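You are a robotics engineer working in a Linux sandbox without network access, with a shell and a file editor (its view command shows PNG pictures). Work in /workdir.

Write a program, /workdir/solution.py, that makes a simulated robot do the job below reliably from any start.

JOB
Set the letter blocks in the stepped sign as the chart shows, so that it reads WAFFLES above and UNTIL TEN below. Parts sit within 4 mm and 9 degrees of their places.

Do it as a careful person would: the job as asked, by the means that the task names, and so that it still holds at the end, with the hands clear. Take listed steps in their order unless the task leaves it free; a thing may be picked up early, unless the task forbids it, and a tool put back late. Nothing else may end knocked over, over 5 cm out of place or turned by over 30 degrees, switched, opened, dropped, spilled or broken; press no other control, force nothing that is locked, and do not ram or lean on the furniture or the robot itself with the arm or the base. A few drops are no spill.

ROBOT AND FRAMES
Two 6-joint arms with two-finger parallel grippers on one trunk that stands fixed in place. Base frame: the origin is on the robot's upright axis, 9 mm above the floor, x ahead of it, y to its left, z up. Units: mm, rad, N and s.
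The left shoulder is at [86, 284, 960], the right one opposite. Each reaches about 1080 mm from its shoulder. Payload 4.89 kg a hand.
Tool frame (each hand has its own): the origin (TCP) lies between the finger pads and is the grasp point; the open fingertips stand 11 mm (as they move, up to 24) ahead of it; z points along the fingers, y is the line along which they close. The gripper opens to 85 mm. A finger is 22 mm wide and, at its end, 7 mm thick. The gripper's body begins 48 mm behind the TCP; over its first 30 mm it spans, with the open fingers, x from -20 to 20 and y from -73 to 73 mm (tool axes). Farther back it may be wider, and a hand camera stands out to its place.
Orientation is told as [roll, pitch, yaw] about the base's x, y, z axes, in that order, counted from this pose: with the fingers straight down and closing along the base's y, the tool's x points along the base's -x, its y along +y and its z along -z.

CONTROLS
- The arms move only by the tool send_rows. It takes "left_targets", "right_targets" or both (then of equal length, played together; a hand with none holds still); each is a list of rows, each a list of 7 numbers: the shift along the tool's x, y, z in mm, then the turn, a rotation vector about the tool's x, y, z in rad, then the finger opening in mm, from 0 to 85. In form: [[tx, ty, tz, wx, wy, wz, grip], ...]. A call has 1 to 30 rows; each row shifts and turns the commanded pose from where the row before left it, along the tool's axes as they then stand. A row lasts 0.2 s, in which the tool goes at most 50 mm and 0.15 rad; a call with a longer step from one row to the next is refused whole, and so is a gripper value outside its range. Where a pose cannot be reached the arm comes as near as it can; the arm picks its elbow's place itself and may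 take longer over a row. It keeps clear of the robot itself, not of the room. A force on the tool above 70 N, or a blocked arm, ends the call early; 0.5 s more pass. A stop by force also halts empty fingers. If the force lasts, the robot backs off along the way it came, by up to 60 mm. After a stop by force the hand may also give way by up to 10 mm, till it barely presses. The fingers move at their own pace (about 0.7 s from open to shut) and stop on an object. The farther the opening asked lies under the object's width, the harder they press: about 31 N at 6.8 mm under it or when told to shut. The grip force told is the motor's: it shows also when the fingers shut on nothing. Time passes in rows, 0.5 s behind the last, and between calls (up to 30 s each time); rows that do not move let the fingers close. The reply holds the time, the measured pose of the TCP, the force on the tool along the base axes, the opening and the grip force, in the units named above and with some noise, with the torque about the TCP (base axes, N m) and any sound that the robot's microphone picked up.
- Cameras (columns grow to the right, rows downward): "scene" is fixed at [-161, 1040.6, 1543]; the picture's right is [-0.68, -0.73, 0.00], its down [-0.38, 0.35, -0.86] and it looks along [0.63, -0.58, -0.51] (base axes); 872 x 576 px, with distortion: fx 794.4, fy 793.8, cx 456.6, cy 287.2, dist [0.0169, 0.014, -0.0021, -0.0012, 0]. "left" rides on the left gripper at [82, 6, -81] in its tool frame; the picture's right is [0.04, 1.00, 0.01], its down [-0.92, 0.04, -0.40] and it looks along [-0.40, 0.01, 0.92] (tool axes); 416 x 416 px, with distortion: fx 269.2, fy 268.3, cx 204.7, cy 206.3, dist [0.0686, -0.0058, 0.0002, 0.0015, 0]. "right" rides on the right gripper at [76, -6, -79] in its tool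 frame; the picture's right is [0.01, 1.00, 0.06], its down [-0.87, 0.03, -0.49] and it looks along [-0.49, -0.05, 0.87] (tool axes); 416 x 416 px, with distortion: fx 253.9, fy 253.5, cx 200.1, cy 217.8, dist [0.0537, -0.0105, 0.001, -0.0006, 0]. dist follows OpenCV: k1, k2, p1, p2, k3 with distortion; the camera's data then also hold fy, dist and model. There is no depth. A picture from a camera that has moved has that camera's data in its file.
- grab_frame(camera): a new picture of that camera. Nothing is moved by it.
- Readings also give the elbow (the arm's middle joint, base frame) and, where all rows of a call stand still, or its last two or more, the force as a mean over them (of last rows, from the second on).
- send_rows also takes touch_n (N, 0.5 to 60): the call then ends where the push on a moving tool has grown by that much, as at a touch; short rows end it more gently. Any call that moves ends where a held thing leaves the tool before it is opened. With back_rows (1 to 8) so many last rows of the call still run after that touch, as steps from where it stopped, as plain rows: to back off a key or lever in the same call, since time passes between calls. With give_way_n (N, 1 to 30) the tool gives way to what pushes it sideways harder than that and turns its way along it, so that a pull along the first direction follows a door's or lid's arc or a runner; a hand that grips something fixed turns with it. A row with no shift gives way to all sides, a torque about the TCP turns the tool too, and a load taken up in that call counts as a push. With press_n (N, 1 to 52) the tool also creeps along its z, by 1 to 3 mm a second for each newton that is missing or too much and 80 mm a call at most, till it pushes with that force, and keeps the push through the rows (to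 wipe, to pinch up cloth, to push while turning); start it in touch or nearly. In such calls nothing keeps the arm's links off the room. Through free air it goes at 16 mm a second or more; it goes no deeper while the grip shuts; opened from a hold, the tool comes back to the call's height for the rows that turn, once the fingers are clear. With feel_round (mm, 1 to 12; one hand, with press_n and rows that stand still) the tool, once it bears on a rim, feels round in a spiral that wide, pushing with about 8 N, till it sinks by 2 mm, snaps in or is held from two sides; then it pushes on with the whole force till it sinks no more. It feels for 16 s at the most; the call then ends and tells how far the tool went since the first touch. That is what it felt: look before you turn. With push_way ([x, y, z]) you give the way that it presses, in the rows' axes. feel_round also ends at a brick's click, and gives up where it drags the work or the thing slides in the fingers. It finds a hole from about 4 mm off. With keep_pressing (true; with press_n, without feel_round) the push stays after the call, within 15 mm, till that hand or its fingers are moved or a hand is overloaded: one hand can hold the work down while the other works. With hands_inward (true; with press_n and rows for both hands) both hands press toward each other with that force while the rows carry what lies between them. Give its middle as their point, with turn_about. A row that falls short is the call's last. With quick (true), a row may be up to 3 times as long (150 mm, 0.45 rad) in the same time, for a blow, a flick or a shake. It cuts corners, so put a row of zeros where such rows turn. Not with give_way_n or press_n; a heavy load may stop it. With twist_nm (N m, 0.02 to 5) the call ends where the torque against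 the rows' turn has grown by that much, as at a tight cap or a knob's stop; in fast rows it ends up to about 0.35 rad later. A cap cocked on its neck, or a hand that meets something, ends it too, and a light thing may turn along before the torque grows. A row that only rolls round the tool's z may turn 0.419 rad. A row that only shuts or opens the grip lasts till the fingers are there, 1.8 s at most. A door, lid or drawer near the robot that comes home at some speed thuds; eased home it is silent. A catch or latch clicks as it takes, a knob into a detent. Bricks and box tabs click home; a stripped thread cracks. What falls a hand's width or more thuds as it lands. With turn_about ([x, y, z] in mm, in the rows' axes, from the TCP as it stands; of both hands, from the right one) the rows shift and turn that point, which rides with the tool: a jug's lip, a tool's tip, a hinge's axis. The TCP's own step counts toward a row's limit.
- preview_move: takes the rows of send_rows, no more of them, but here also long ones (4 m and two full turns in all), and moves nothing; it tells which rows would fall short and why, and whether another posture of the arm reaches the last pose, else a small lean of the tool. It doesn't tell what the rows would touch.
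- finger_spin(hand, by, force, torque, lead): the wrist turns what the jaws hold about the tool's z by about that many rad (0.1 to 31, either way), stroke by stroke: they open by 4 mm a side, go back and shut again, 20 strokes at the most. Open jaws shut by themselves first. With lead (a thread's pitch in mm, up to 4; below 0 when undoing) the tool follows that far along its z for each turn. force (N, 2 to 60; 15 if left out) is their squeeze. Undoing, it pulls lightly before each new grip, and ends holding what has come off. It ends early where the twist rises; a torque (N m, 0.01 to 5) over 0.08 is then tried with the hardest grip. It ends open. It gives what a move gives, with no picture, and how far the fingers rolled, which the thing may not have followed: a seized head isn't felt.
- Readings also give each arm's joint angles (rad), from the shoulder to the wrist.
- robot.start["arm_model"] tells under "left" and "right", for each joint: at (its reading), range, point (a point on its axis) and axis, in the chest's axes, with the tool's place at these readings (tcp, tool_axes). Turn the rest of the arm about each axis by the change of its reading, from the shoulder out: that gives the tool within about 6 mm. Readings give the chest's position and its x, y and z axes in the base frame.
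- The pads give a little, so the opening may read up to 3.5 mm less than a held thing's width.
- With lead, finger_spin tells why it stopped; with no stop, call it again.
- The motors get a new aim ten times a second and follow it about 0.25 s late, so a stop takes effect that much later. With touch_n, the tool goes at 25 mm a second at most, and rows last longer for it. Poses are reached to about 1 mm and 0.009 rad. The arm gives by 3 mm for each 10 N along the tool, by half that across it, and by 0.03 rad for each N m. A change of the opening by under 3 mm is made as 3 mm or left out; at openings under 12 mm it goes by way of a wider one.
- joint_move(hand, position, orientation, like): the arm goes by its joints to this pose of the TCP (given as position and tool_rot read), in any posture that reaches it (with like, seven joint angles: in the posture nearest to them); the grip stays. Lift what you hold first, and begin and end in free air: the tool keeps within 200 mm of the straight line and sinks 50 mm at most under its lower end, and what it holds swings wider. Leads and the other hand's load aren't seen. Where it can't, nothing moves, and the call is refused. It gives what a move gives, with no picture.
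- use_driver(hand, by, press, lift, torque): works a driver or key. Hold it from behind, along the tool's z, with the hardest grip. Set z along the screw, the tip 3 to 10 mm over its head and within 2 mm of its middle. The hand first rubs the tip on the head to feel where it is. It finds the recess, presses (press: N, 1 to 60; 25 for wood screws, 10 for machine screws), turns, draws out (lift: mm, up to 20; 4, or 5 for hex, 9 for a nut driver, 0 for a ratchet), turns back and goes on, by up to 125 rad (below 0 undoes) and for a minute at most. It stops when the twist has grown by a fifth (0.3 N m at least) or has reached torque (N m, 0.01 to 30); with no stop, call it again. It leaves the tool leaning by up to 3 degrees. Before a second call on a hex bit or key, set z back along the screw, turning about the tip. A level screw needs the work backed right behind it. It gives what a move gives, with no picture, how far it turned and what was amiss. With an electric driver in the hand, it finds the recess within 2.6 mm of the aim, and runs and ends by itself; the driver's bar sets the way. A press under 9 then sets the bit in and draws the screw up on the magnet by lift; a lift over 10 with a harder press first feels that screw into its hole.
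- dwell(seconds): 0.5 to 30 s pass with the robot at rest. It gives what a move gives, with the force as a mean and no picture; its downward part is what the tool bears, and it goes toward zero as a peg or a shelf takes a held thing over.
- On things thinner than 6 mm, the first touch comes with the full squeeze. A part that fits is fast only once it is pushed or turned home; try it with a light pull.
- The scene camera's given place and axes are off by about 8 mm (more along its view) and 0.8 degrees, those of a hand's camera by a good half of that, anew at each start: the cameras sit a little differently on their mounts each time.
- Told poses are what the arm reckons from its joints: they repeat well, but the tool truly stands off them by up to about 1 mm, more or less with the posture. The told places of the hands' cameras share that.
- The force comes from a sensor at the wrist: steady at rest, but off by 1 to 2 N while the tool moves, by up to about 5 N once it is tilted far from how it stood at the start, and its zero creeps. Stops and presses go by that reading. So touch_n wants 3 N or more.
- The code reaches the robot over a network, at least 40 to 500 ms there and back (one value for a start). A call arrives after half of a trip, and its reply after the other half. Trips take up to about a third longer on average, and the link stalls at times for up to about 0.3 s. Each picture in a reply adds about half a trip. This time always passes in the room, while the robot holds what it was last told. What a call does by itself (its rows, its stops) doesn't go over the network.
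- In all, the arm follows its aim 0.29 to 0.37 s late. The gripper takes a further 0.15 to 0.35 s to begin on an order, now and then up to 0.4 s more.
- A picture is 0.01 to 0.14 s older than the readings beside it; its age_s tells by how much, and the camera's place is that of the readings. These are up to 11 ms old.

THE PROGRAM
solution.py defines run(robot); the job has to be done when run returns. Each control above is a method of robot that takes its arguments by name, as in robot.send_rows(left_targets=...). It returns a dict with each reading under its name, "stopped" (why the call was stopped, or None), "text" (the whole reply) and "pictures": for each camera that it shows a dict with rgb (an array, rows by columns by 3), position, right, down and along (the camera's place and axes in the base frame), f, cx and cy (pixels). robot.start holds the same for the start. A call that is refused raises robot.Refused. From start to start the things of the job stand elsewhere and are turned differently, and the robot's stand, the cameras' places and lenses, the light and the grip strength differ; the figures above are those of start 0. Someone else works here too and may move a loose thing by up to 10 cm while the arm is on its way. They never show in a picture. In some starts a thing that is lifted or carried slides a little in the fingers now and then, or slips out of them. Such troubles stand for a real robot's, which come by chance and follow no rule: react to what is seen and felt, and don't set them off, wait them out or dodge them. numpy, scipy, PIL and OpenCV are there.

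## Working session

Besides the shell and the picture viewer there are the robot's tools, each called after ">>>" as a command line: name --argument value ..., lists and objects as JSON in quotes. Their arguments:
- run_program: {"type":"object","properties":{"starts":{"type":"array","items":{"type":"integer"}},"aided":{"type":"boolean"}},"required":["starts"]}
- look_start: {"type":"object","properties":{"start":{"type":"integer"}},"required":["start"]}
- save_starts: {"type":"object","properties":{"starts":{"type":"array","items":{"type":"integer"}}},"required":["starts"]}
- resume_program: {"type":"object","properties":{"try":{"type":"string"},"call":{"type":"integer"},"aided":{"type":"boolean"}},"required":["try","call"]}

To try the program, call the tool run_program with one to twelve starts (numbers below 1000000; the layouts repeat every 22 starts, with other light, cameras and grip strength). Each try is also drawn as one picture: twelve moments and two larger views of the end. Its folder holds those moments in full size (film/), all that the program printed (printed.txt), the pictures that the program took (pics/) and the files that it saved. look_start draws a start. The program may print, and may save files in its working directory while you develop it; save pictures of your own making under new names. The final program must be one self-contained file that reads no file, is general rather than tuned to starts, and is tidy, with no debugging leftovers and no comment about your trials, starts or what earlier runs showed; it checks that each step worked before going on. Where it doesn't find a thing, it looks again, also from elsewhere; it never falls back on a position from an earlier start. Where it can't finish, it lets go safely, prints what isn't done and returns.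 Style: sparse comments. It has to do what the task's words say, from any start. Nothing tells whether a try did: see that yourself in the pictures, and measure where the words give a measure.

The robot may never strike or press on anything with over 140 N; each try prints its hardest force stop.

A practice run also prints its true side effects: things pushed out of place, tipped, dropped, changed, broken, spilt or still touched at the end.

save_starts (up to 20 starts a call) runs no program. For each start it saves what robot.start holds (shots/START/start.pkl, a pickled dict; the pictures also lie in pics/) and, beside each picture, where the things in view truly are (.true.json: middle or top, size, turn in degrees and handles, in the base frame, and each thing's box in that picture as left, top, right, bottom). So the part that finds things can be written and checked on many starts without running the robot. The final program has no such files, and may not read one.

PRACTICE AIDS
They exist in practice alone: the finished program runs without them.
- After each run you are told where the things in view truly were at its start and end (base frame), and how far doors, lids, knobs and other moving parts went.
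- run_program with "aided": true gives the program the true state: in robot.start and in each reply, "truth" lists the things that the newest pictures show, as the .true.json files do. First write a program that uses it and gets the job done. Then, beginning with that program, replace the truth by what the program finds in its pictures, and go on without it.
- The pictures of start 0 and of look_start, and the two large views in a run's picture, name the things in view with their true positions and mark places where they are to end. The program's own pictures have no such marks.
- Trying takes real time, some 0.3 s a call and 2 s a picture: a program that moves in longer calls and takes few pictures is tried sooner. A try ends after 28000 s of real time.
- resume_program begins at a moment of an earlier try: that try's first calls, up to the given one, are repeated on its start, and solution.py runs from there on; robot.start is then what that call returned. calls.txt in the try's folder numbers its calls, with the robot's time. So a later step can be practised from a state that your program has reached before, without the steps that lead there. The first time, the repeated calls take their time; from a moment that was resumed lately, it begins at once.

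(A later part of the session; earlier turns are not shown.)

```bash
cd /workdir && cat src/p6_arm.py
```

```text
# ---------------------------------------------------------------- moving an arm

OPEN, SHUT = 85.0, 0.0


class Arm:
    FINGER_SPARE, HAND_SPARE, LINK_SPARE = 1.0, 6.0, 12.0

    def __init__(self, robot, name):
        self.robot, self.name = robot, name
        self.shape = Kinematics(robot.start["arm_model"][name], np.array(robot.start["chest position"]))
        self.camera = Camera()
        self.note(robot.start)
        self.grip = OPEN
        self.view = self.look()
        self.window = ndimage.binary_erosion(self.view.clear, iterations=25)
        self.told_mount = inverse(self.tool) @ self.view.told
        lens, along = self.told_mount[:3, 3], self.told_mount[:3, 2]
        self.hand_balls = np.array(
            [(0, y, -68, 22) for y in (-25, 0, 25)] + [(0, y, -92, 26) for y in (-22, 22)]
            + [(0, 0, z, 41) for z in (-112, -135)] + [(-44, y, z, 19) for y in (-10, 10) for z in (-104, -124)]
            + [(*(lens - 14 * along), 24), (*(lens * 0.7 - 50 * Z), 16)], float)

    @property
    def mount(self):
        return self.told_mount @ self.camera.mount(self.camera.correction)

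    @property
    def posture(self):
        return self.shape.solve(self.tool)[0]

    @property
    def holds(self):
        return self.grip == SHUT and self.gap > 5

    def note(self, reply):
        axes = Rotation.from_euler("xyz", reply[self.name + "_tool_rot"]).as_matrix() @ FINGERS_DOWN
        self.tool = pose(reply[self.name + "_position"], axes)
        self.gap = float(reply[self.name + "_finger_gap"])
        self.force = np.array(reply[self.name + "_contact_force"], float)

    def look(self):
        picture = self.robot.grab_frame(camera=self.name)["pictures"][self.name]
        return View(picture, self.camera, self.tool, self.gap)

    def balls(self, postures, gap, load=None):
        """Centres and radii, with room to spare, of balls for the hand with its load and for the links."""
        groups = [finger_balls(gap) + [0, 0, 0, self.FINGER_SPARE], self.hand_balls + [0, 0, 0, self.HAND_SPARE]]
        hand = np.vstack(groups if load is None else groups + [load])
        links, radii = self.shape.link_balls(postures)
        return (apply(self.shape.tool_pose(postures), hand[:, :3]), hand[:, 3]), (links, radii + self.LINK_SPARE)

    def clearance(self, postures, boxes, gap, load=None):
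        """The room that the hand and the links have in each posture."""
        return np.array([room(*balls, boxes) for balls in self.balls(postures, gap, load)])

    def outline(self, posture):
        """Boxes round the arm in a posture, for the other arm to keep off."""
        axes = turn(posture[0] * Z)
        return [Box.between(pose(axes=axes), (centres @ axes - radii[:, None]).min(0) - 10,
                            (centres @ axes + radii[:, None]).max(0) + 10) for centres, radii in self.balls(posture, OPEN)]

    def send(self, tools, grip=None, **options):
        """Sends one row for each pose and tells why the arm stopped, if it did."""
        self.grip = self.grip if grip is None else float(np.clip(grip, SHUT, OPEN))
        for first in range(0, len(tools), 30):
            part = np.array([self.tool, *tools[first:first + 30]])
            steps = inverse(part[:-1]) @ part[1:]
            rows = np.column_stack([steps[:, :3, 3], Rotation.from_matrix(steps[:, :3, :3]).as_rotvec(),
                                    np.full(len(steps), self.grip)])
            try:
                reply = self.robot.send_rows(**{self.name + "_targets": rows.tolist()}, **options)
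            except self.robot.Refused as refusal:
                raise Trouble(f"a move was refused: {refusal}") from None
            self.note(reply)
            if reply["stopped"]:
                return reply["stopped"]
        return None

    def line(self, goal, step=25.0, start=None):
        """Poses along a straight line, drawn in where they are out of reach."""
        start = self.tool if start is None else start
        swing = Rotation.from_matrix(start[:3, :3].T @ goal[:3, :3]).as_rotvec()
        shift = goal[:3, 3] - start[:3, 3]
        count = int(max(norm(shift) / step, norm(swing) / 0.13)) + 1
        shares = np.arange(1, count + 1)[:, None] / count
        tools = pose(start[:3, 3] + shares * shift, start[:3, :3] @ turn(shares * swing))
        return list(self.shape.tool_pose(self.shape.solve(tools)[0]))

    def follow(self, tools, grip=None, **options):
        """Goes through poses in free air and makes sure that the hand has arrived."""
        stopped = self.send(tools, grip, **options)
        if not stopped and norm(self.force) > 15:
            # Rows count from the commanded pose, which lies beyond what the hand has met.
            met, self.tool = self.tool, tools[-1]
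            stopped = self.send(self.line(met)) or "it met something"
        distance, angle = difference(self.tool, tools[-1])
        if not stopped and (distance > 3 or angle > 0.03):
            self.send([self.tool] * 3)
            distance, angle = difference(self.tool, tools[-1])
        if stopped or distance > 8 or angle > 0.08:
            raise Trouble(f"the {self.name} hand did not arrive ({stopped or 'it fell short'})", self.tool[:3, 3])

    def rise(self):
        """Lifts the hand off whatever it touches."""
        self.send(self.line(lifted(self.tool), 15))

        self.send([self.tool] * 2, opening)

    def route(self, goal, boxes, gap, load=None):
        """Tool poses along a clear way to a posture, or None."""
        start = self.posture
        ends = self.clearance(np.array([start, goal]), boxes, gap, load)
        rises = [np.array([0, -up - back / 2, back, 0, 0, 0]) for back in (0, 0.5, 1.0) for up in (0, 0.05, 0.1, 0.18, 0.3)]
        pairs = sorted(itertools.product(rises, repeat=2), key=lambda pair: -pair[0][1] - pair[1][1])
        for first, second in pairs:
            corners = [start, start + first, goal + second, goal]
            postures = np.vstack([start[None]] + [self.leg(a, b) for a, b in zip(corners, corners[1:]) if (a != b).any()])
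            tools = self.shape.tool_pose(postures)
            if (postures[:, 1] < min(-0.6, start[1])).any() or (postures[:, 2] > 2.7).any():
                continue
            travel = np.concatenate([[0], np.cumsum(norm(np.diff(tools[:, :3, 3], axis=0)))])
            wanted = np.minimum(ends[0, 0] + 0.15 * travel, ends[0, 1] + 0.15 * (travel[-1] - travel))
            hand, links = self.clearance(postures, boxes, gap, load)
            if (hand >= np.minimum(20, wanted) - 2).all() and links.min() >= min(0, ends[1].min()) - 3:
                return list(tools[2::2]) + [tools[-1]]
        return None

    def leg(self, start, end):
        """Postures from one to another, two for each row, with a halt at the end."""
        shares = np.linspace(0, 1, 13)
        tools = self.shape.tool_pose(start + shares[:, None] * (end - start))
        steps = inverse(tools[:-1]) @ tools[1:]
        effort = np.maximum(norm(steps[:, :3, 3]) / 42, Rotation.from_matrix(steps[:, :3, :3]).magnitude() / 0.135)
        effort = np.concatenate([[0], np.cumsum(np.maximum(effort, np.abs(end - start)[:3].max() / 12 / 0.14))])
        shares = np.interp(np.linspace(0, effort[-1], 2 * int(effort[-1] + 1) + 1), effort, shares)
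        return start + np.concatenate([shares[1:], [1, 1]])[:, None] * (end - start)

    def viewpoints(self, target, distances, slants):
        """Camera poses that show a point and that the arm can take, with their postures."""
        rows = grid(np.arange(16) * np.pi / 8, np.radians(slants), np.arange(10) * np.pi / 5, (0, 0.35), distances)
        axes = turn(rows[:, :1] * Z) @ turn(rows[:, 1:2] * Y) @ turn(rows[:, 2:3] * Z) @ FINGERS_DOWN
        cameras = pose(target - rows[:, 4:] * axes[:, :, 2], axes @ turn(rows[:, 3:4] * X))
        tools = cameras @ inverse(self.mount)
        postures, fine = self.shape.solve(tools)
        fine &= (tools[:, 2, 2] < -0.5) & (postures[:, 2] > 0.3) & (postures[:, 3] < 0.5) & (np.abs(postures[:, 4]) < 0.8)
        return cameras[fine], postures[fine]

    def would_show(self, cameras, points):
        """Whether each point would be well inside the picture from each camera pose, with the fingers open."""
        local = apply(inverse(cameras), points)
        return (local[..., 2] > 50) & (sample(self.window, self.view.pixels(local)) > 0.5)


# ---------------------------------------------------------------- planning how to move a block

LIFT = 65.0
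Move = namedtuple("Move", "cost block arm grip width opening twist goal final")


def lifted(tools):
    return shifted(tools, LIFT * Z)


def backed_off(tools):
    along = tools[..., :3, 2]
    return shifted(tools, -LIFT * along + 40 * (1 + along[..., 2:]) * Z)


class Planner:
    """Finds a chain of moves that brings a block to a goal, by way of free places on the table if need be."""

    PLAY = 11.0
    RESTS = pose(axes=turn(np.pi / 2 * np.array([0 * X, Y, -Y, X, -X, 2 * Y])))

    def __init__(self, block, boxes, spots, spot_costs):
        self.block, self.boxes, self.spots, self.spot_costs = block, boxes, spots, spot_costs
        self.size = size = block.size
        grips, axis = [], np.eye(3)
        for (closing, entry), side, tilt in itertools.product(
                itertools.permutations(range(3), 2), (1, -1), np.radians(np.arange(-60, 61, 7.5))):
            along = turn(tilt * axis[closing]) @ axis[entry] * -side
            across = np.cross(axis[closing], along)
            tip = side * size / 2 * axis[entry] + along * (20 - 7 * abs(tilt))
            beyond = tip * np.sign(along) + 11 * np.abs(across) - (size / 2 - 2.5)
            tip -= np.sign(along) * np.maximum(beyond, 0) * (np.abs(along) > 0.45)
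            from_top = entry == 2 and side == 1
            grips += [(pose(tip - fingertip(size[closing]) * along, np.column_stack([flip * across, flip * axis[closing], along])),
                       size[closing], (0.6, 0.0, 1.0)[closing] + 0.4 * (not from_top)) for flip in (1, -1)]
        self.grips, self.widths, self.grip_costs = map(np.array, zip(*grips))

    def opening(self, width, twist):
        return min(OPEN, width + self.PLAY + self.size[0] * abs(np.sin(twist)))

    def strain(self, arm, tools, width, opening):
        """How awkward it is to take hold or let go in each tool pose; endless where it can't be done."""
        costs = np.arccos(np.clip(-tools[:, 2, 2], -1, 1))
        for poses, gap, short in ((tools, opening, -1.5), (tools, width, 0), (shifted(tools, 20 * Z), width, -0.5),
                                  (shifted(tools, -25 * tools[:, :3, 2]), opening, 1),
                                  (lifted(tools), width, 25), (backed_off(tools), opening, 25)):
            postures, fine = arm.shape.solve(poses, short)
            costs[~fine] = np.inf
            fine = np.isfinite(costs)
            if fine.any():
                hand, links = arm.clearance(postures[fine], self.boxes[arm], gap)
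                costs[fine] += np.where(np.minimum(hand, links) > 0, 0.08, np.inf) * (
                    0.01 + 2 * ramp(hand, 8, 0) + 2 * ramp(links, 40, 0) + ramp(postures[fine, 2], 0.5, 0.16)
                    + ramp(np.abs(postures[fine, 5]), 2.6, 2.95))
        return costs

    def costs(self, arm, frames, wanted=True, twist=0.0):
        """The strain of each wanted grip on a block in each pose."""
        tools = frames[:, None] @ self.grips
        costs = np.full(tools.shape[:2], np.inf)
        for width in self.size:
            chosen = wanted & (self.widths == width) & (tools[..., 2, 2] < -0.45) & (np.abs(tools[..., 2, 1]) < 0.75)
            if chosen.any():
                costs[chosen] = self.strain(arm, tools[chosen], width, self.opening(width, twist))
        return costs

    def places(self, count, rests):
        """Block poses on the first free spots, and what speaks against each."""
        rows = grid(range(len(self.spots[:count])), np.arange(12) * np.pi / 6, range(rests))
        numbers, rests = rows[:, 0].astype(int), self.RESTS[rows[:, 2].astype(int)]
        frames = flat_pose(*self.spots[numbers].T, rows[:, 1]) @ rests
        return shifted(frames, np.abs(rests[:, 2, :3]) @ self.size[:, None] / 2 * Z), self.spot_costs[numbers]

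    def to_pocket(self, seat):
        ends = {arm: self.costs(arm, seat[None], self.grip_costs == 0) for arm in self.boxes}
        best = min(end.min() for end in ends.values())
        return self.first_move(seat[None], {arm: np.where(end < best + 0.45, 2 * end, np.inf) for arm, end in ends.items()}, True)

    def to_places(self, goals, costs):
        return self.first_move(goals, {arm: self.costs(arm, goals) + costs[:, None] for arm in self.boxes}, False)

    def to_view(self):
        """Toward a place where the block stands upright and faces the robot."""
        goals, costs = self.places(12, 1)
        return self.to_places(goals, costs + goals[:, 0, 3] / 200 - goals[:, 0, 1])

    def aside(self, move, skip):
        """A goal for a block that is already held, on none of the first spots that are to be skipped."""
        goals, costs = self.places(24, 6)
        costs = costs + self.strain(move.arm, goals @ move.grip, move.width, move.opening) + 2 * (goals[:, 2, 2] < 0.9)
        goals, costs = goals.reshape(len(self.spots), -1, 4, 4), costs.reshape(len(self.spots), -1)
        spots = np.flatnonzero(costs.min(1) < costs.min() + 1.5)
        if not len(spots):
            raise Trouble("there is no room to put a block down")
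        spot = spots[skip % len(spots)]
        return goals[spot, np.argmin(costs[spot])]

    def first_move(self, goals, ends, exact):
        """The first move of the shortest chain; ends holds each arm's strain for each goal and grip.

        Fingers that come askew turn a standing block as they shut. That extends the reach but is not exact.
        """
        block = self.block
        free_standing = abs(block.frame[2, 2]) > 0.99 and block.centre[2] - self.spots[0, 2] < self.size[2] / 2 + 3
        twists = (0.0, 0.25, -0.25, 0.5, -0.5) if free_standing else (0.0,)
        picks = {arm: np.vstack([self.costs(arm, nudged(block.frame, twist * Z)[None], (self.grip_costs == 0) | (twist == 0), twist)
                                 + self.grip_costs + 8 * abs(twist) for twist in twists]) for arm in self.boxes}
        tables = {}
        for stage, (count, rests) in enumerate([(24, 1), (9, 6), (9, 6), (9, 6), (0, 0)]):
            moves = []
            for arm, end in ends.items():
                totals = picks[arm] + end.min(0)
                if exact and stage == 0:
                    totals[int(block.frame[2, 2] > 0.9999):] = np.inf
                twist, grip = np.unravel_index(np.argmin(totals), totals.shape)
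                width = self.widths[grip]
                moves.append(Move(totals.min(), block, arm, self.grips[grip], width, self.opening(width, twists[twist]),
                                  twists[twist], goals[np.argmin(end[:, grip])], stage == 0))
            move = min(moves, key=lambda move: move.cost)
            if np.isfinite(move.cost):
                return move
            if not count or not all(np.isfinite(list(costs.values())).any() for costs in (picks, ends)):
                return None
            goals, costs = self.places(count, rests)
            if rests not in tables:
                tables[rests] = {arm: self.costs(arm, goals) for arm in self.boxes}
            onward = np.min([(table + self.grip_costs + ends[arm].min(0)).min(1) for arm, table in tables[rests].items()], 0)
            ends = {arm: table + (onward + costs + 3)[:, None] for arm, table in tables[rests].items()}
```

```bash
cd /workdir && cat src/p7_job.py
```

```text
# ---------------------------------------------------------------- looking over the table

class Scene:
    """What is known of the things on the table, and the looking that finds it out."""

    NEAR = 150.0

    def __init__(self, robot):
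        self.arms = [Arm(robot, "left"), Arm(robot, "right")]
        self.views = [arm.view for arm in self.arms]
        self.table = self.chart = self.sign = None
        self.racks, self.loose, self.seated = [], [], {}
        self.parked = set()
        self.sign_lost = True

    @property
    def blocks(self):
        return self.loose + list(self.seated.values())

    def other(self, arm):
        return self.arms[arm is self.arms[0]]

    def rest_posture(self, arm):
        return np.array([self.table.yaw + (0.25 if arm.name == "left" else 0.0), -0.4, 2.0, 0, 0, 0])

    def things(self, without=None):
        return self.chart.boxes() + self.sign.boxes() + [block.box for block in self.blocks if block is not without]

    def furniture(self, arm):
        other, side = self.other(arm), np.sign(arm.shape.shoulder[1])
        trunk = [Box(pose((0, -200 * side, 1000)), (190, 330, 700)), Box(pose((0, 0, 600)), (190, 300, 490))]
        chart = [Box(box.frame, box.half + (12, 4, 4)) for box in self.chart.boxes()]
        return self.table.boxes() + chart + trunk + other.outline(self.rest_posture(other))

    def low_zone(self):
        """The space over the table in which something may stand unseen."""
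        return Box(self.table.frame, (*self.table.half, BLOCK[2] + (ROW_Z[1] if self.sign_lost else 4)))

    def off_limits(self, arm):
        return self.furniture(arm) + [self.low_zone()] + self.things()

    def travel(self, arm, posture, grip=None, load=None):
        other, gap = self.other(arm), max(arm.gap, grip or 0)
        boxes = self.off_limits(arm) + other.outline(other.posture)
        if arm.clearance(arm.posture[None], [self.low_zone()] + self.things(), gap, load)[0] < 0:
            arm.rise()
        tools = arm.route(posture, boxes, gap, load)
        if tools is None:
            raise Trouble(f"there is no clear way for the {arm.name} arm")
        self.parked.discard(arm)
        arm.follow(tools, grip)

    def park(self, arm):
        if arm not in self.parked:
            self.travel(arm, self.rest_posture(arm))
            self.parked.add(arm)

    def reach(self, arm, tool, grip=None, load=None):
        self.park(self.other(arm))
        self.travel(arm, arm.shape.solve(tool)[0], grip, load)

    def take(self, arm):
        self.views.append(arm.look())
        return self.views[-1]

    def look_at(self, target, worth, distances, slants, arms=None):
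        """Takes the most worthwhile picture of a point; worth rates camera poses, 0 being useless."""
        options = []
        for arm in arms or self.arms:
            cameras, postures = arm.viewpoints(target, distances, slants)
            if len(cameras):
                effort = np.abs(postures - arm.posture).max(1) + 3 * (self.other(arm) not in self.parked)
                values = worth(arm, cameras) / (1 + 0.05 * effort)
                best = np.argsort(-values)[:600]
                hand, links = arm.clearance(postures[best], self.off_limits(arm), OPEN)
                best = best[(values[best] > 0) & (hand > 20) & (links > 15)]
                options += [(values[index], arm, postures[index]) for index in best[:2]]
        for _, arm, posture in sorted(options, key=lambda option: -option[0]):
            try:
                self.reach(arm, arm.shape.tool_pose(posture), OPEN)
                return self.take(arm)
            except Trouble as trouble:
                print("While looking:", trouble)
        return None

    def look_round(self, rise, yaws):
        """Pans both cameras over the table, with the wrists near where they stand."""
        for arm in self.arms:
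            wrist = arm.tool[:3, 3] - arm.shape.tool * arm.tool[:3, 2]
            wrist[2] = arm.shape.shoulder[2] + rise
            for yaw in yaws:
                axes = turn(yaw * Z) @ turn(-0.35 * Y) @ FINGERS_DOWN
                goal = pose(wrist + arm.shape.tool * axes[:, 2], axes)
                arm.follow(arm.line(goal, 40) + [goal])
                self.take(arm)
            self.relearn(arm)

    def relearn(self, arm):
        views = [view for view in self.views if view.camera is arm.camera]
        arm.camera.learn_colours(views)
        for view in views:
            view.refresh()

    def find_furniture(self):
        """Finds table, chart and sign, looking from new places till that works."""
        for rise, yaws in ((370, (-0.45, 0.65)), (430, (1.0, 0.1, -0.8)), (340, (-0.2, 0.4))):
            try:
                for arm in self.arms if self.sign else ():
                    self.park(arm)
                self.parked.clear()
                self.look_round(rise, yaws)
                self.table = Table(self.views, USUAL_TABLE_HEIGHT)
                self.chart = Chart(self.views, self.table)
                self.sign = Sign.find(self.views, self.table, self.chart.boxes())
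                if self.sign and self.calibrate():
                    return
            except Trouble as trouble:
                print("While looking:", trouble)
        raise Trouble("the sign was not found")

    def view_sign(self, earlier=(), arms=None, distances=(190, 240, 300, 380, 460)):
        """Takes a sharp picture of the pockets that differs from the earlier ones."""
        mouths, step = self.sign.mouths(), self.sign.boxes()[2:]

        def worth(arm, cameras):
            eyes = cameras[:, None, :3, 3]
            shown = arm.would_show(cameras, mouths) & ~hidden(step, eyes, mouths, -0.2)
            value = (shown * unit(eyes - mouths)[..., 2] ** 2 / norm(eyes - mouths)).sum(1)
            for view in earlier:
                swing = Rotation.from_matrix(view.frame[:3, :3].T @ cameras[:, :3, :3]).magnitude()
                value *= (0.05 + swing.clip(0, 1.6)) * (0.3 + ramp(norm(eyes[:, 0] - view.eye), 0, 150))
            return value

        return self.look_at(mouths.mean(0), worth, distances, (5, 15, 25, 35, 45), arms)

    def calibrate(self):
        """Measures the sign, the table's height and the cameras' seats from several views of the sign."""
        states, counts = [], []
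        for arm in sorted(self.arms, key=lambda arm: norm(arm.shape.shoulder - self.sign.state[:3])):
            views, count = [], 0
            while count < 4 and len(views) < 7:
                located = count or any(counts)
                view = self.view_sign(views, [arm]) if located else self.view_sign(views, [arm], (300, 380))
                if view is None:
                    break
                views.append(view)
                if not located:
                    self.sign = Sign.find(views, self.table, self.chart.boxes()) or self.sign
                count = self.sign.calibrate(views)
            self.relearn(arm)
            states.append(self.sign.state)
            counts.append(count)
        log("cal", counts, np.round(states, 3))  # DEV
        if max(counts) < 3:
            return False
        state = np.average(states, 0, np.power(counts, 3))
        self.sign.state = Sign.counted_off(Sign.scorer(self.views, self.chart.boxes()), state)
        self.sign_lost = False
        self.table = Table(self.views, self.sign.state[2])
        self.chart = Chart(self.views, self.table)
        return True

    def cover(self, spots):
        """Takes pictures till each spot has been seen to be bare, or seen well from two places."""
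        blockers = self.chart.boxes() + self.sign.boxes()
        spots = spots[np.min([box.distance(spots) for box in blockers], 0) > 12] + 8 * Z

        def sharp(eyes):
            rays = eyes - spots
            return (norm(rays) < 450) & (unit(rays)[..., 2] > 0.72) & ~hidden(blockers, eyes, spots)

        for _ in range(14):
            for view in self.views:
                spots = spots[np.prod(view.at(cv2.erode(view.green, np.ones((7, 7))), spots), 0) < 0.5]
            count, first_eye = np.zeros(len(spots)), np.full(spots.shape, 1e4)
            for view in self.views:
                seen = view.shows(view.project(spots), 12) & sharp(view.eye) & (norm(first_eye - view.eye) > 80)
                first_eye[seen & (count == 0)] = view.eye
                count += seen
            spots, first_eye, need = spots[count < 2], first_eye[count < 2], 2 - count[count < 2]
            if need.sum() < 3:
                return
            near = norm(spots[:, None] - spots) < 170
            group = near[np.argmax(near @ need)]

            def worth(arm, cameras):
                eyes = cameras[:, None, :3, 3]
                return (arm.would_show(cameras, spots) & sharp(eyes) & (norm(first_eye - eyes) > 85)) @ need - 1

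            if not self.look_at(np.average(spots, 0, need * group), worth, (260, 340), (5, 20, 35)):
                spots = spots[~group]

    def read_blocks(self, blocks):
        """Takes pictures of the blocks' faces till their letters are plain or can't be seen any better."""
        looks = Counter()
        while True:
            for block, view in itertools.product(blocks, self.views):
                block.read(view, self.things(block))
            unread = [block for block in blocks if not block.letter and looks[block] < 4]
            if not unread:
                return
            faces = [(block, way) for block in unread for way in (0, 2)
                     if block.odds[way:way + 2].max() > block.odds.max() - 4 and norm(block.centre - unread[0].centre) < 300]

            def worth(arm, cameras):
                gains = np.array([arm.would_show(cameras, block.box.corners()).all(1) * ramp(
                    block.legibility(way, cameras[:, :3, 3], self.things(block)) - 0.6 * block.sharpness[way], 0.15, 0.7)
                    for block, way in faces])
                return gains.sum(0) * np.sqrt(gains[[block is unread[0] for block, _ in faces]].sum(0))

            looks[unread[0]] += 1 if self.look_at(unread[0].centre, worth, (170, 230, 300), (10, 25, 40, 55)) else 4

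    def evidence(self, views):
        return Evidence(views, self.table, self.chart, self.sign, self.racks)

    def spots(self, step, places=()):
        """Spots of the table within reach, near some places if any are given."""
        spots = self.table.spots(step, 12)
        keep = np.min([norm((spots - arm.shape.shoulder)[:, :2]) for arm in self.arms], 0) < 1130
        if places:
            keep &= np.min([norm((spots - place)[:, :2]) for place in places], 0) < self.NEAR
        return spots[keep & (self.chart.boxes()[1].distance(spots) > 3)]

    def open_pockets(self):
        """The pockets still to fill, those first that are hardest to reach."""
        reach = np.min([norm(self.sign.mouths() - arm.shape.shoulder) for arm in self.arms], 0)
        return [index for index in np.argsort(-reach) if POCKETS[index][0] != " " and index not in self.seated]

    def lacking(self):
        """The letters that are still needed and have not been found."""
        return Counter(POCKETS[index][0] for index in self.open_pockets()) - Counter(block.letter for block in self.loose)

    def survey(self, places=()):
        """Finds and reads the blocks, near some places if any are given."""
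        known = list(self.loose)
        self.cover(self.spots(20, places))
        if not places:
            self.racks = find_racks(self.views, self.table, self.chart.boxes() + self.sign.boxes())
        for _ in range(2):
            evidence, count = self.evidence(self.views), len(self.views)
            self.loose = [block for block in self.loose if not evidence.denies(block)]
            self.loose += evidence.find(self.spots(5, places), self.blocks)
            self.read_blocks(self.loose)
            if count == len(self.views):
                break
        for block in [block for block in self.loose if block not in known and abs(block.frame[2, 2]) < 0.9]:
            self.inspect(block.centre, block)
        log("suspects", np.round(evidence.suspects).tolist(), dict(self.lacking()))  # DEV
        for spot in evidence.suspects[:6]:
            if self.lacking() and all(block.box.distance(spot) > 12 for block in self.loose):
                self.inspect(spot)
        self.read_blocks([block for block in self.loose if not block.views_read])
        for index, block in itertools.product(self.open_pockets(), self.loose):
            distance, angle = difference(block.frame, self.sign.seat(index))
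            if block.letter == POCKETS[index][0] and distance < 3 and angle < 0.12:
                self.loose.remove(block)
                self.seated[index] = block

    def inspect(self, spot, lying=None):
        """Looks at a spot from all round, for a block that may be askew; it replaces one thought to lie flat."""
        views, points = [], spot + (CORNERS + Z) * (20, 20, 10)

        def worth(arm, cameras):
            eyes = cameras[:, :3, 3]
            novelty = np.min([np.ones(len(eyes))] + [norm(unit(eyes - spot) - unit(view.eye - spot)) for view in views], 0)
            free = np.mean(~hidden(self.things(lying), eyes[:, None], points), 1)
            return arm.would_show(cameras, points).all(1) * free ** 2 * novelty / norm(eyes - spot)

        for _ in range(4):
            views += filter(None, [self.look_at(spot, worth, (170, 230, 300), (10, 25, 40, 55))])
        block = self.evidence(views).find_askew(spot, [block for block in self.blocks if block is not lying])
        if block and not (lying and lying.box.distance(block.box.corners()).max() < 2.5):
            self.loose = [other for other in self.loose if other is not lying] + [block]
            self.read_blocks([block])

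    def survey_afresh(self, places=()):
        self.views = []
        if not places or self.sign.boxes()[0].distance(np.array(places)).min() < self.NEAR:
            for _ in range(3):
                view = self.view_sign(self.views)
                if view and len(self.views) == 1:
                    self.track_sign(view)
        self.survey(places)

    def track_sign(self, view, blockers=()):
        """Takes over the sign's pose from a view, which has to bear it out."""
        blockers = [*blockers, *(block.box for block in self.blocks)]
        state, edges = self.sign.fitted(view, blockers, (2, 2, 1.5, 0.01), (5, 3, 2))
        log(f"sign {edges.support(scaled(state)):.2f}")  # DEV
        self.sign_lost = edges.sought < 15 or edges.support(scaled(state)) < 0.5
        if self.sign_lost:
            raise Trouble("the sign is no longer where it was")
        self.set_sign(state)

    def set_sign(self, state):
        self.sign.state = state
        for index, block in self.seated.items():
            block.frame = self.sign.seat(index)

    def find_sign_again(self):
        self.views = []
        for _ in range(3):
            self.view_sign(self.views, None, (380, 460))
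        found = self.views and Sign.find(self.views, self.table, self.chart.boxes(), self.sign.scale, self.seated)
        if not found:
            raise Trouble("the sign was not found")
        self.set_sign(found.state)
        self.track_sign(self.view_sign() or self.views[0])
```

```bash
cd /workdir && cat src/p8_set.py; cat build.py dev_spy.py dev_run.py dev_elbow.py ed.py
```

```text
# ---------------------------------------------------------------- setting the blocks

class Job(Scene):
    def __init__(self, robot):
        super().__init__(robot)
        self.move = None
        self.doubts = []
        self.tries = Counter()
        self.given_up = set()

    def free_spots(self, block):
        """Well spread spots to put a block down on, the best first, and what speaks against each."""
        spots = self.table.spots(15, 45)
        space = np.min([box.distance(spots) for box in self.things(block) + self.racks], 0)
        reach = np.array([norm((spots - arm.shape.shoulder)[:, :2]) for arm in self.arms])
        costs = ramp(space, 75, 30) + ramp(self.table.inset(spots), 110, 45)
        chosen = []
        for index in np.argsort(costs + reach.sum(0) / 400):
            if space[index] > 34 and (norm(spots[chosen] - spots[index]) > 70).all():
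                chosen.append(index)
        return spots[chosen[:24]], costs[chosen[:24]]

    def planner(self, block):
        boxes = {arm: self.furniture(arm) + self.things(block) + self.racks for arm in self.arms}
        return Planner(block, boxes, *self.free_spots(block))

    def sight(self, block, view):
        """Makes sure that a loose block is where it is thought to be, and measures it closely."""
        evidence, before = self.evidence([view]), block.frame
        step, _ = climb(lambda steps: np.subtract(*evidence.sums(nudged(before, steps))), np.zeros(3), (1.5, 1.5, 0.08), 2)
        block.frame = nudged(before, step)
        support = evidence.outlined(block, self.blocks)
        distance, angle = difference(before, block.frame)
        log(f"see {distance:.1f} {angle:.2f} {support:.2f}")  # DEV
        if support < 0.55 or evidence.denies(block) or distance > 8 or angle > 0.4:
            self.loose.remove(block)
            raise Trouble("a block is not where it was", block.centre)

    def pick(self, move):
        arm, block = move.arm, move.block
        self.reach(arm, backed_off(nudged(block.frame, move.twist * Z) @ move.grip), move.opening)
        self.sight(block, arm.look())
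        self.loose.remove(block)
        tool = nudged(block.frame, move.twist * Z) @ move.grip
        near = shifted(tool, -28 * tool[:3, 2])
        met = arm.send(arm.line(near, 5) + arm.line(tool, 5, near), touch_n=6)
        if not met:
            arm.set_grip(SHUT)
        if met or abs(arm.gap - move.width) > 4:
            self.let_go(arm, max(arm.gap, move.opening) + 3 * (not met))
            raise Trouble("the fingers " + ("met something" if met else "missed a block"), block.centre)
        self.move = move._replace(grip=move.grip @ pose((inverse(tool) @ arm.tool)[:3, 3] * [1, 0, 1]))
        arm.follow(arm.line(lifted(arm.tool)))

    def carry(self, goal):
        """Brings the held block over its goal and looks at how it sits in the fingers."""
        arm, block, grip = self.move.arm, self.move.block, self.move.grip
        points = apply(inverse(grip), grid((-0.32, 0, 0.32), [0], (-0.38, -0.1, 0.15, 0.38)) * block.size)
        self.reach(arm, lifted(goal @ grip), load=np.column_stack([points, np.full(len(points), 8.0)]))
        if not arm.holds:
            raise Trouble("a block slipped out", arm.tool[:3, 3])
        view = arm.look()
        self.move = self.move._replace(grip=block.held(view, grip, arm.gap))
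        return view

    @staticmethod
    def let_go(arm, opening):
        arm.set_grip(opening)
        clear = shifted(arm.tool, -25 * arm.tool[:3, 2])
        arm.send(arm.line(clear, 13) + arm.line(backed_off(arm.tool), 20, clear))

    def put_down(self, goal):
        view = self.carry(goal)
        arm, block, tool = self.move.arm, self.move.block, goal @ self.move.grip
        points = grid(*goal[:2, 3:] + np.arange(-26, 27, 4), [self.table.height])
        green, seen = view.at(view.green, points)
        covered = np.sum(seen & (green < 0.5) & ~hidden(self.things() + self.racks + [block.box], view.eye, points, 6))
        log(f"cov {covered}")  # DEV
        if covered > 30:
            self.racks.append(Box(goal, block.size / 2))
            raise Trouble("something lies where a block was to go", goal[:3, 3])
        near = shifted(tool, 10 * Z)
        arm.send(arm.line(near, 5) + arm.line(shifted(tool, -8 * Z), 1.5, near), touch_n=4)
        log(f"down {(arm.tool - tool)[2, 3]:.1f}")  # DEV
        if (arm.tool - tool)[2, 3] > 22 or not arm.holds:
            raise Trouble("a block could not be put down", goal[:3, 3])
        block.frame = goal
        self.loose.append(block)
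        self.let_go(arm, self.move.width + Planner.PLAY)
        self.sight(block, arm.look())

    def set_aside(self):
        """Puts a block that is still in the fingers on a free spot."""
        if not (self.move and self.move.arm.holds):
            return False
        self.move.arm.rise()
        self.tries["aside"] += 1
        self.put_down(self.planner(self.move.block).aside(self.move, self.tries["aside"] - 1))
        self.tries["aside"] = 0
        return True

    def work_in(self, arm, tool, wide):
        """Lowers the held block into its pocket, working it in if it catches, and tells whether it is home."""
        down = (-tool[2, :3]).tolist()

        def height():
            return (arm.tool - tool)[2, 3]

        arm.send(arm.line(shifted(tool, -2 * Z), 1.5, shifted(tool, height() * Z)), touch_n=10)
        log(f"in {height():.1f}", (arm.force @ self.sign.frame[:3, :3]).round())  # DEV
        if 2.5 < height() < POCKET[2] + 3 and arm.holds:
            if wide:
                arm.send([arm.tool] * 3, press_n=9, feel_round=2.5, push_way=down)
            else:
                circle = [shifted(arm.tool, turn(index * np.pi / 3 * Z) @ X * (0.8 + 0.05 * index)) for index in range(14)]
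                arm.send([arm.tool] * 2 + circle + [arm.tool] * 6, press_n=6, push_way=down)
            if 1.5 < height() < POCKET[2] - 4 and arm.holds:
                arm.send([arm.tool] * 8, press_n=9, push_way=down)
            log(f"WORKED {height():.1f}")  # DEV
        return height() < 2.5

    def insert(self, index):
        arm, block = self.move.arm, self.move.block
        for attempt in range(2):
            self.track_sign(self.carry(self.sign.seat(index)), [block.box])
            above = shifted(self.sign.seat(index) @ self.move.grip, (POCKET[2] + 6) * Z)
            arm.follow(arm.line(above, 5, shifted(above, (arm.tool - above)[2, 3] * Z)), touch_n=6)
            self.track_sign(arm.look(), [Box(arm.tool @ inverse(self.move.grip), block.size / 2)])
            if self.work_in(arm, self.sign.seat(index) @ self.move.grip, attempt and self.tries[index] > 4):
                break
            arm.rise()
        else:
            raise Trouble("a block would not go into its pocket", arm.tool[:3, 3])
        self.let_go(arm, self.move.width + Planner.PLAY)
        block.frame = self.sign.seat(index)
        if self.evidence([arm.look()]).outlined(block, self.blocks) < 0.4:
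            raise Trouble("a block did not stay in its pocket", block.centre)
        block.frame = self.sign.seat(index)
        self.seated[index] = block

    def transfer(self, move, index=None):
        log(f"\n#{len(SPY.calls)} {move.block.letter}{index} {move.arm.name[0]} c{move.cost:.1f} w{move.width:.0f} t{np.degrees(np.arccos(-0.9999 * (move.goal @ move.grip)[2, 2])):.0f} tw{move.twist} {'F' if move.final else move.goal[:2, 3].round()}")  # DEV
        self.pick(move)
        if move.final and index is not None:
            self.insert(index)
        else:
            self.put_down(move.goal)

    def next_pockets(self):
        """The open pockets of the low row, else of the high one, whose blocks bar the hand from the low row."""
        pockets = [index for index in self.open_pockets() if index not in self.given_up]
        return [index for index in pockets if index < len(LINES[0])] or pockets

    def fill(self):
        """Moves a block into a pocket, or to a place from which it can go there."""
        for index in sorted(self.next_pockets(), key=lambda index: self.tries[index] // 5):
            blocks = [block for block in self.loose if block.letter == POCKETS[index][0] and self.tries[index] < 15]
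            moves = list(filter(None, (self.planner(block).to_pocket(self.sign.seat(index)) for block in blocks)))
            if moves:
                self.tries[index] += 1
                self.transfer(min(moves, key=lambda move: move.cost), index)
                return True
        return False

    def stand_free(self, blocks):
        """Moves the first of some blocks that can be taken to a free spot, and reads it there."""
        for block in blocks:
            move = self.tries[block] < 3 and self.planner(block).to_view()
            if move:
                self.tries[block] += 1
                self.transfer(move)
                self.views = []
                self.read_blocks([block])
                return True
        return False

    def clear_sign(self):
        return self.stand_free(block for block in self.loose if self.sign.boxes()[0].hides(block.centre, block.centre - 200 * Z))

    def turn_unread(self):
        unracked = [block for block in self.loose if abs(block.frame[2, 2]) < 0.9 or not hidden(self.racks, block.centre, block.centre - 200 * Z)]
        return self.stand_free(block for block in unracked if not block.letter and self.lacking())

    def make_room(self):
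        """Moves a block that is needed later away from one that can't be taken."""
        wanted = [block for block in self.loose if block.letter in {POCKETS[index][0] for index in self.next_pockets()}]
        needed = [block for block in self.loose if block.letter in {POCKETS[index][0] for index in self.open_pockets()}]
        return self.stand_free(block for block in needed if any(0 < norm(block.centre - other.centre) < 90 for other in wanted))

    def search(self):
        """Looks over the whole table again; if that has not helped, gives up the pockets in hand."""
        if not self.next_pockets():
            return False
        self.tries["search", len(self.seated)] += 1
        if self.tries["search", len(self.seated)] > 2:
            self.given_up.update(self.next_pockets())
        else:
            self.loose = []
            self.survey_afresh()
        return True

    def read_back(self):
        """Reads the sign afresh; what is not as it should be counts as not set."""
        self.views = []
        self.track_sign(self.view_sign() or self.take(self.arms[0]))
        self.seated = {index: Block(block.frame, block.size) for index, block in self.seated.items()}
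        self.read_blocks(list(self.seated.values()))
        evidence = self.evidence(self.views)
        log("\nback", "".join(b.letter or "?" for _, b in sorted(self.seated.items())), len(self.views))  # DEV
        for index, block in list(self.seated.items()):
            support = evidence.outlined(block, self.blocks)
            distance, angle = difference(block.frame, self.sign.seat(index))
            log(f"{support:.2f}/{distance:.1f}/{angle:.2f}")  # DEV
            if (block.letter != POCKETS[index][0] if block.letter else support < 0.5) or distance > 4 or angle > 0.16:
                self.doubts.append(self.seated.pop(index).centre)
        return bool(self.doubts)

    def look_again(self):
        """Looks for the sign if it has moved, and over the places where something went amiss."""
        if self.sign_lost:
            self.find_sign_again()
        elif self.doubts:
            self.survey_afresh(self.doubts)
            self.doubts = []
        else:
            return False
        return True

    def work(self):
        """Again and again takes the first step that has something to do."""
        self.find_furniture()
        self.survey()
        log(len(self.views), "views", "".join(sorted(b.letter or "?" for b in self.loose)))  # DEV
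        surveyed(self)  # DEV
        steps = (self.set_aside, self.look_again, self.clear_sign, self.fill, self.turn_unread, self.make_room,
                 self.search, self.read_back)
        for _ in range(150):
            try:
                if not any(step() for step in steps):
                    return
            except Trouble as trouble:
                print("Setback:", trouble)
                self.doubts += trouble.places

    def withdraw(self):
        """Lets go safely and takes both hands away from the work."""
        for step in (self.set_aside, *(lambda arm=arm: self.park(arm) for arm in self.arms * 2)):
            try:
                step()
            except Trouble as trouble:
                print("While withdrawing:", trouble)
import glob,sys
parts=sorted(glob.glob('/workdir/src/p*.py'))
code=''.join(open(p).read() for p in parts).rstrip()+'\n'
open('/workdir/lib.py','w').write(code)
for extra in sys.argv[1:]: code+='\n\n'+open(extra).read()
open('/workdir/solution.py','w').write(code)
import pickle, time, traceback, sys
np.set_printoptions(precision=2, suppress=True, linewidth=200)
def bare(r):
    r=dict(r); r['pictures']={k:{a:b for a,b in p.items() if a!='rgb'} for k,p in r.get('pictures',{}).items()}; return r
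class Spy:
    def __init__(s, robot):
        s.r=robot; s.start=robot.start; s.Refused=robot.Refused; s.calls=[]; s.last=robot.start
    def send_rows(s, **k):
        s.last=s.r.send_rows(**k); s.calls.append(('send',k,bare(s.last)))
        if 'short' in s.last['text']: print('SHORT',len(s.calls),[l for l in s.last['text'].split('\n') if 'short' in l])
        return s.last
    def grab_frame(s, camera):
        r=s.r.grab_frame(camera=camera); s.calls.append(('grab',camera,bare(r))); return r
    def save(s):
        if type(s.r).__name__!='Replay': pickle.dump((bare(s.start),s.calls),open('calls.pkl','wb'))
LOG=[]
def log(*a): LOG.append(' '.join(map(str,a))+' ')
_print=print
def print(*a): log('\n!!',f'#{len(SPY.calls)}',*a); _print(f'#{len(SPY.calls)}',*[str(x).replace('; the commanded pose is now the measured one','')[-70:] for x in a])
class Done(BaseException): pass
def surveyed(j):
    def b(o,drop=()): return {k:v for k,v in o.__dict__.items() if k not in drop}
    if type(SPY.r).__name__!='Replay':
        pickle.dump(dict(table=b(j.table),chart=b(j.chart,['views']),sign=j.sign.state,racks=[(r.frame,r.half) for r in j.racks],blocks=[(x.frame,x.size,x.odds) for x in j.loose]),open('scene.pkl','wb'))
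    HOOK(j)
def HOOK(j): pass
def run(robot):
    global SPY,job
    SPY=Spy(robot)
    try:
        job=Job(SPY); job.work(); job.withdraw()
        print('open',job.open_pockets(),'cpu',round(time.process_time()))
    except Done: pass
    except Exception: traceback.print_exc(file=sys.stdout)
    SPY.save(); open('log.txt','w').write(''.join(LOG)+'\n')
def HOOK(j):
    print(''.join(sorted(b.letter or '?' for b in j.loose)),round(time.process_time()))
    if abs(j.sign.state[0]-911)<3:
        a=j.arms[0]
        for x in j.arms: j.park(x)
        for e in (0.6,0.3,0.2,0.15,0.12,0.1,0.08,0.06,0.04):
            q=np.array([0.35,1.25-e/2,e,0,0,0]);T=a.shape.tool_pose(a.leg(a.posture,q));t=SPY.last['time'];s=a.send(list(T[1::2]))
            _print(e,s,(a.tool-T[-1])[:3,3],difference(a.tool,T[-1])[1].round(3),SPY.last['left_joint angles'][3],round(SPY.last['time']-t,1),len(T)//2)
    raise Done
def sub(p,old,new):
    p='/workdir/src/'+p+'.py';s=open(p).read();assert s.count(old)==1,(p,s.count(old),old);open(p,'w').write(s.replace(old,new))
def span(p,a,b,new):
    p='/workdir/src/'+p+'.py';s=open(p).read();assert s.count(a)==1,(p,s.count(a),a);i=s.index(a);j=s.index(b,i+len(a)) if b else len(s);open(p,'w').write(s[:i]+new+s[j:])
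```

```bash
cd /workdir; for f in pans.py t_chart.py t_surv.py t_plan.py scene.py replay.py util.py calls.py stub.py; do echo "=== $f"; cat $f; done; ls runs runs/* | head -80
```

```text
=== pans.py
from t_surv import *
from calls import load
def T(r,n): return pose(r[n+'_position'],Rotation.from_euler('xyz',r[n+'_tool_rot']).as_matrix()@FINGERS_DOWN)
def pans(run,count=6):
    st,C=load(run);cams={'left':Camera(),'right':Camera()}
    V=[View(r['pictures'][a],cams[a],T(r,a),r[a+'_finger_gap']) for k,a,r in [c for c in C if c[0]=='grab'][:count]]
    for c in cams.values(): c.learn_colours([v for v in V[:6] if v.camera is c])
    for v in V: v.refresh()
    return V
RUNS=sorted(d.split('/')[1] for p in ('013','015','016') for d in glob.glob(f'runs/{p}*/calls.pkl'))
def num(run): return int(run.split('start')[1])
def charts():
    out={}
    for r in RUNS:
        for t in alltruth(r):
            if 'chart' in t['name']: out[num(r)%22]=t
    import json
    for f in glob.glob('shots/*/pics/*.true.json'):
        for t in json.load(open(f))['things']:
            if 'chart' in t['name']: out[int(f.split('/')[1])%22]=t
    return out
=== t_chart.py
from pans import *
import time
CH=charts();ims=[]
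for r in RUNS:
    V=pans(r);tb=Table(V,740.);t0=time.time();c=Chart(V,tb);t=CH.get(num(r)%22);t0=time.time()-t0
    s=Sign.find(V,tb,c.boxes());g=truth(num(r)%22)[0]
    print(num(r),f'q{c.quality:.1f} s{c.size[0]/CHART[0]:.2f}',t and (((t['centre']-c.frame[:3,3])@c.frame[:3,:3]).round(),round(t['yaw']-np.degrees(heading(c.frame[:3,0]))),t['size']),'sign',s and ((s.state[:2]-g['centre'][:2]).round(),round((np.degrees(s.state[3])-g['yaw']+180)%360-180)),g['size'][0],f'{t0:.1f}s')
=== t_surv.py
from scene import *
import sys,os
def alltruth(run,upto=None):
    st,C=pickle.load(open(f'runs/{run}/calls.pkl','rb'));th={}
    for r in [st]+[c[2] for c in C[:upto]]:
        for t in r.get('truth') or []:
            if 'centre' in t: th[(t['name'],tuple(np.round(np.array(t['centre'])/3)))]=t
    return list(th.values())
if __name__=='__main__':
  for d in sorted(glob.glob(f'runs/{sys.argv[1]}_*')):
    run=d[5:]
    if not os.path.exists(d+'/scene.pkl'): print(run,'no scene');continue
    S=pickle.load(open(d+'/scene.pkl','rb'));T=alltruth(run,70);n=int(run.split('start')[1])
    pickle.dump(S,open(f'scenes/{n}.pkl','wb'))
    sg=[t for t in T if t['name']=='stepped sign'][0];out=[];worst=0;B=[]
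    for f,s,o in S['blocks']: b=Block(f,s);b.odds=o;B.append(b)
    left=list(B)
    for t in T:
        if 'block' not in t['name']: continue
        b=min(B,key=lambda b:norm(b.centre-t['centre']));e=norm(b.centre-t['centre'])
        if e>10: out.append(f"MISS {t['name'][7]}{t['centre']}");continue
        if b in left: left.remove(b)
        worst=max(worst,e)
        if b.letter!=t['name'][7].upper(): out.append(f"{b.letter}={t['name'][7]}{t['centre']}y{t['yaw']} lead{b.lead:.1f}")
    ch=[t for t in T if 'chart' in t['name']]
    print(n,'sign',(S['sign'][:2]-sg['centre'][:2]).round(1),'tab',(S['table']['half']*2).round(),round(np.degrees(S['table']['yaw'])),'racks',len(S['racks']),f'err {worst:.1f}',*out,[(b.letter,b.centre.round().tolist()) for b in left])
=== t_plan.py
from scene import *
import sys,time
def sim(n):
    j=job(n);j.sign_lost=False;out=[];t=time.time()
    def transfer(move,index=None):
        b=move.block;tl=lambda f:np.degrees(np.arccos(-.9999*(f@move.grip)[2,2]))
        if not(move.final and move.cost<2.5): out.append(f"{b.letter}{index}{move.arm.name[0]}:{tl(b.frame):.0f}>{tl(move.goal):.0f}"+(f'w{move.width:.0f}' if move.width>14 else '')+(f'tw{move.twist}' if move.twist else '')+('F' if move.final else ''))
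        b.frame=move.goal
        if move.final and index is not None: j.loose.remove(b);j.seated[index]=b
    j.transfer=transfer
    for b in j.loose:
        if not b.letter and j.lacking(): b.odds[0,list(STROKES).index(list(j.lacking())[0])]=999
    while j.fill() or j.make_room(): pass
    print(n,'OPEN' if j.open_pockets() else 'ok',[int(i) for i in j.next_pockets()],' '.join(out),f'{time.time()-t:.0f}s',flush=True)
    return j
if __name__=='__main__':
    for n in sys.argv[1:]: sim(int(n))
=== scene.py
import pickle,glob
from util import *
import lib
from lib import *
lib.log=lambda *a:None
class Stub:
    class Refused(Exception): pass
    def __init__(s,n): s.start=start(n)
    def grab_frame(s,camera): return {'pictures':{camera:s.start['pictures'][camera]}}
def job(n):
    S=pickle.load(open(f'/workdir/scenes/{n}.pkl','rb'))
    j=Job(Stub(n%22))
    j.table=Table.__new__(Table);j.table.__dict__=S['table'];j.chart=Chart.__new__(Chart);j.chart.__dict__=S['chart']
    j.sign=Sign(S['sign']);j.racks=[Box(*r) for r in S['racks']]
    for f,s,o in S['blocks']:
        b=Block(f,s);b.odds=o;j.loose.append(b)
    return j
=== replay.py
"""replay a recorded run through a solution file: python3 replay.py RUN [own]"""
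import sys,importlib.util
from calls import *
class End(BaseException): pass
class Replay:
    class Refused(Exception): pass
    def __init__(s,run,stop=None): s.start,s.C=load(run);s.i=0;s.stop=stop or len(s.C)
    def nxt(s,kind):
        if s.i>=s.stop: raise End('end')
        c=s.C[s.i];s.i+=1
        if c[0]!=kind: raise End(f'diverged at {s.i}')
        return c
    def send_rows(s,**k):
        c=s.nxt('send')
        for n in k:
            if 'targets' in n and (n not in c[1] or np.shape(k[n])!=np.shape(c[1][n]) or np.abs(np.subtract(k[n],c[1][n])).max()>3): raise End(f'rows differ at {s.i}')
        return c[2]
    def grab_frame(s,camera): return s.nxt('grab')[2]
def replay(run,stop=None,own=True):
    spec=importlib.util.spec_from_file_location('sol',f'/workdir/runs/{run}/solution.py' if own else '/workdir/solution.py');m=importlib.util.module_from_spec(spec);spec.loader.exec_module(m)
    import os;os.chdir('/workdir/tmp')
    try: m.run(Replay(run,stop))
    except End as e: print(e)
    os.chdir('/workdir')
    return m
=== util.py
import pickle,cv2,numpy as np
from reach import truth
from mont import mont
def proj(p,P):
    R=np.array([p['right'],p['down'],p['along']]);q=(np.asarray(P,float)-p['position'])@R.T
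    z=np.maximum(q[...,2],1);x=q[...,0]/z;y=q[...,1]/z;r=x*x+y*y
    k1,k2,p1,p2,k3=p['dist'];r=np.minimum(r,2);k=1+k1*r+k2*r*r
    return np.stack([p['cx']+p['f']*(x*k+2*p1*x*y+p2*(r+2*x*x)),p['cy']+p['fy']*(y*k+p1*(r+2*y*y)+2*p2*x*y)],-1)
def start(s): return pickle.load(open(f'/workdir/shots/{s}/start.pkl','rb'))
def ortho(p,z,res=4,x=(1500,-100),y=(1300,-900)):
    X,Y=np.meshgrid(np.arange(x[0],x[1],-res),np.arange(y[0],y[1],-res),indexing='ij')
    uv=proj(p,np.stack([X,Y,X*0+z],-1)).astype(np.float32)
    return cv2.remap(p['rgb'][...,::-1],uv[...,0],uv[...,1],cv2.INTER_LINEAR)
def log(run): return pickle.load(open(f'/workdir/runs/{run}/log.pkl','rb'))
def label(im,t,c=(0,255,255)):
    im=np.ascontiguousarray(im);cv2.putText(im,str(t),(4,22),0,.7,c,2);return im
def views(L):
    import lib
    C={'left':lib.Camera(),'right':lib.Camera()}
    V=[lib.View(l['pic'],C[l['cam']],l['tool'],l['gap']) for l in L]
    for v,l in zip(V,L): v.tag=l['tag'];v.name=l['cam']
    for c in C.values():
        c.learn_colours([v for v in V if v.camera is c and v.tag in('','pan','cal')])
    for v in V: v.refresh()
    return V,C
np.set_printoptions(precision=3, suppress=True, linewidth=200)
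=== calls.py
import sys,pickle
from util import *
def load(run):
    import glob
    st,C=pickle.load(open(f'/workdir/runs/{run}/calls.pkl','rb'))
    F=sorted([f for f in glob.glob(f'/workdir/runs/{run}/pics/*.png') if '/000_' not in f],key=lambda f:int(f.split('/')[-1].split('_')[0]))
    G=[c for c in C if c[0]=='grab'];assert len(G)==len(F),(len(G),len(F))
    for c,f in zip(G,F): c[2]['pictures'][c[1]]['rgb']=np.ascontiguousarray(cv2.imread(f)[...,::-1])
    return st,C
if __name__=='__main__':
    st,C=load(sys.argv[1]);a,b=int(sys.argv[2]),int(sys.argv[3]);ims=[]
    for i,(k,arg,r) in list(enumerate(C,1))[a-1:b]:
        if k=='grab': ims.append(label(r['pictures'][arg]['rgb'][...,::-1],f'{i}{arg[0]}'));
        if len(sys.argv)>4: continue
        if k=='grab': print(i,'grab',arg);continue
        n='left' if 'left_targets' in arg else 'right';R=np.array(arg[n+'_targets'])
        print(i,n[0],len(R),R[:,:3].sum(0).round(2),R[-1,6].round(),{k:v for k,v in arg.items() if 'targ' not in k} or '',r['time'],np.array(r[n+'_position']),np.array(r[n+'_tool_rot']),np.array(r[n+'_contact_force']),r[n+'_finger_gap'],(r['stopped'] or '')[:70])
    if ims: cv2.imwrite('tmp/m.png',mont(ims,min(len(ims),4 if len(ims)<13 else 6),2 if len(ims)<3 else 1 if len(ims)<13 else .7))
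=== stub.py
from prep import *
class Stub:
    class Refused(Exception): pass
    def __init__(s,n): s.start=start(n)
    def grab_frame(s,camera): return {'pictures':{camera:s.start['pictures'][camera]}}
runs:
002_start1
005_start1
006_start0
006_start6
007_start10
007_start1009
007_start11
007_start14
007_start4
007_start8
008_start1009
008_start11
008_start14
008_start4
008_start6
008_start8
009_start1
009_start6
010_start12
010_start6
010_start9
011_start6
012_start6
013_start1
013_start12
013_start14
013_start6
014_start14
015_start110
015_start111
015_start112
015_start113
015_start114
015_start115
015_start116
015_start117
015_start118
015_start119
015_start124

runs/002_start1:
pics

runs/005_start1:
calls.txt
film
film.png
log.pkl
pics
printed.txt
solution.py

runs/006_start0:
calls.txt
film
film.png
log.pkl
pics
printed.txt
solution.py

runs/006_start6:
calls.txt
film
film.png
log.pkl
pics
printed.txt
solution.py

runs/007_start10:
calls.txt
film
film.png
log.pkl
pics
printed.txt
solution.py
```

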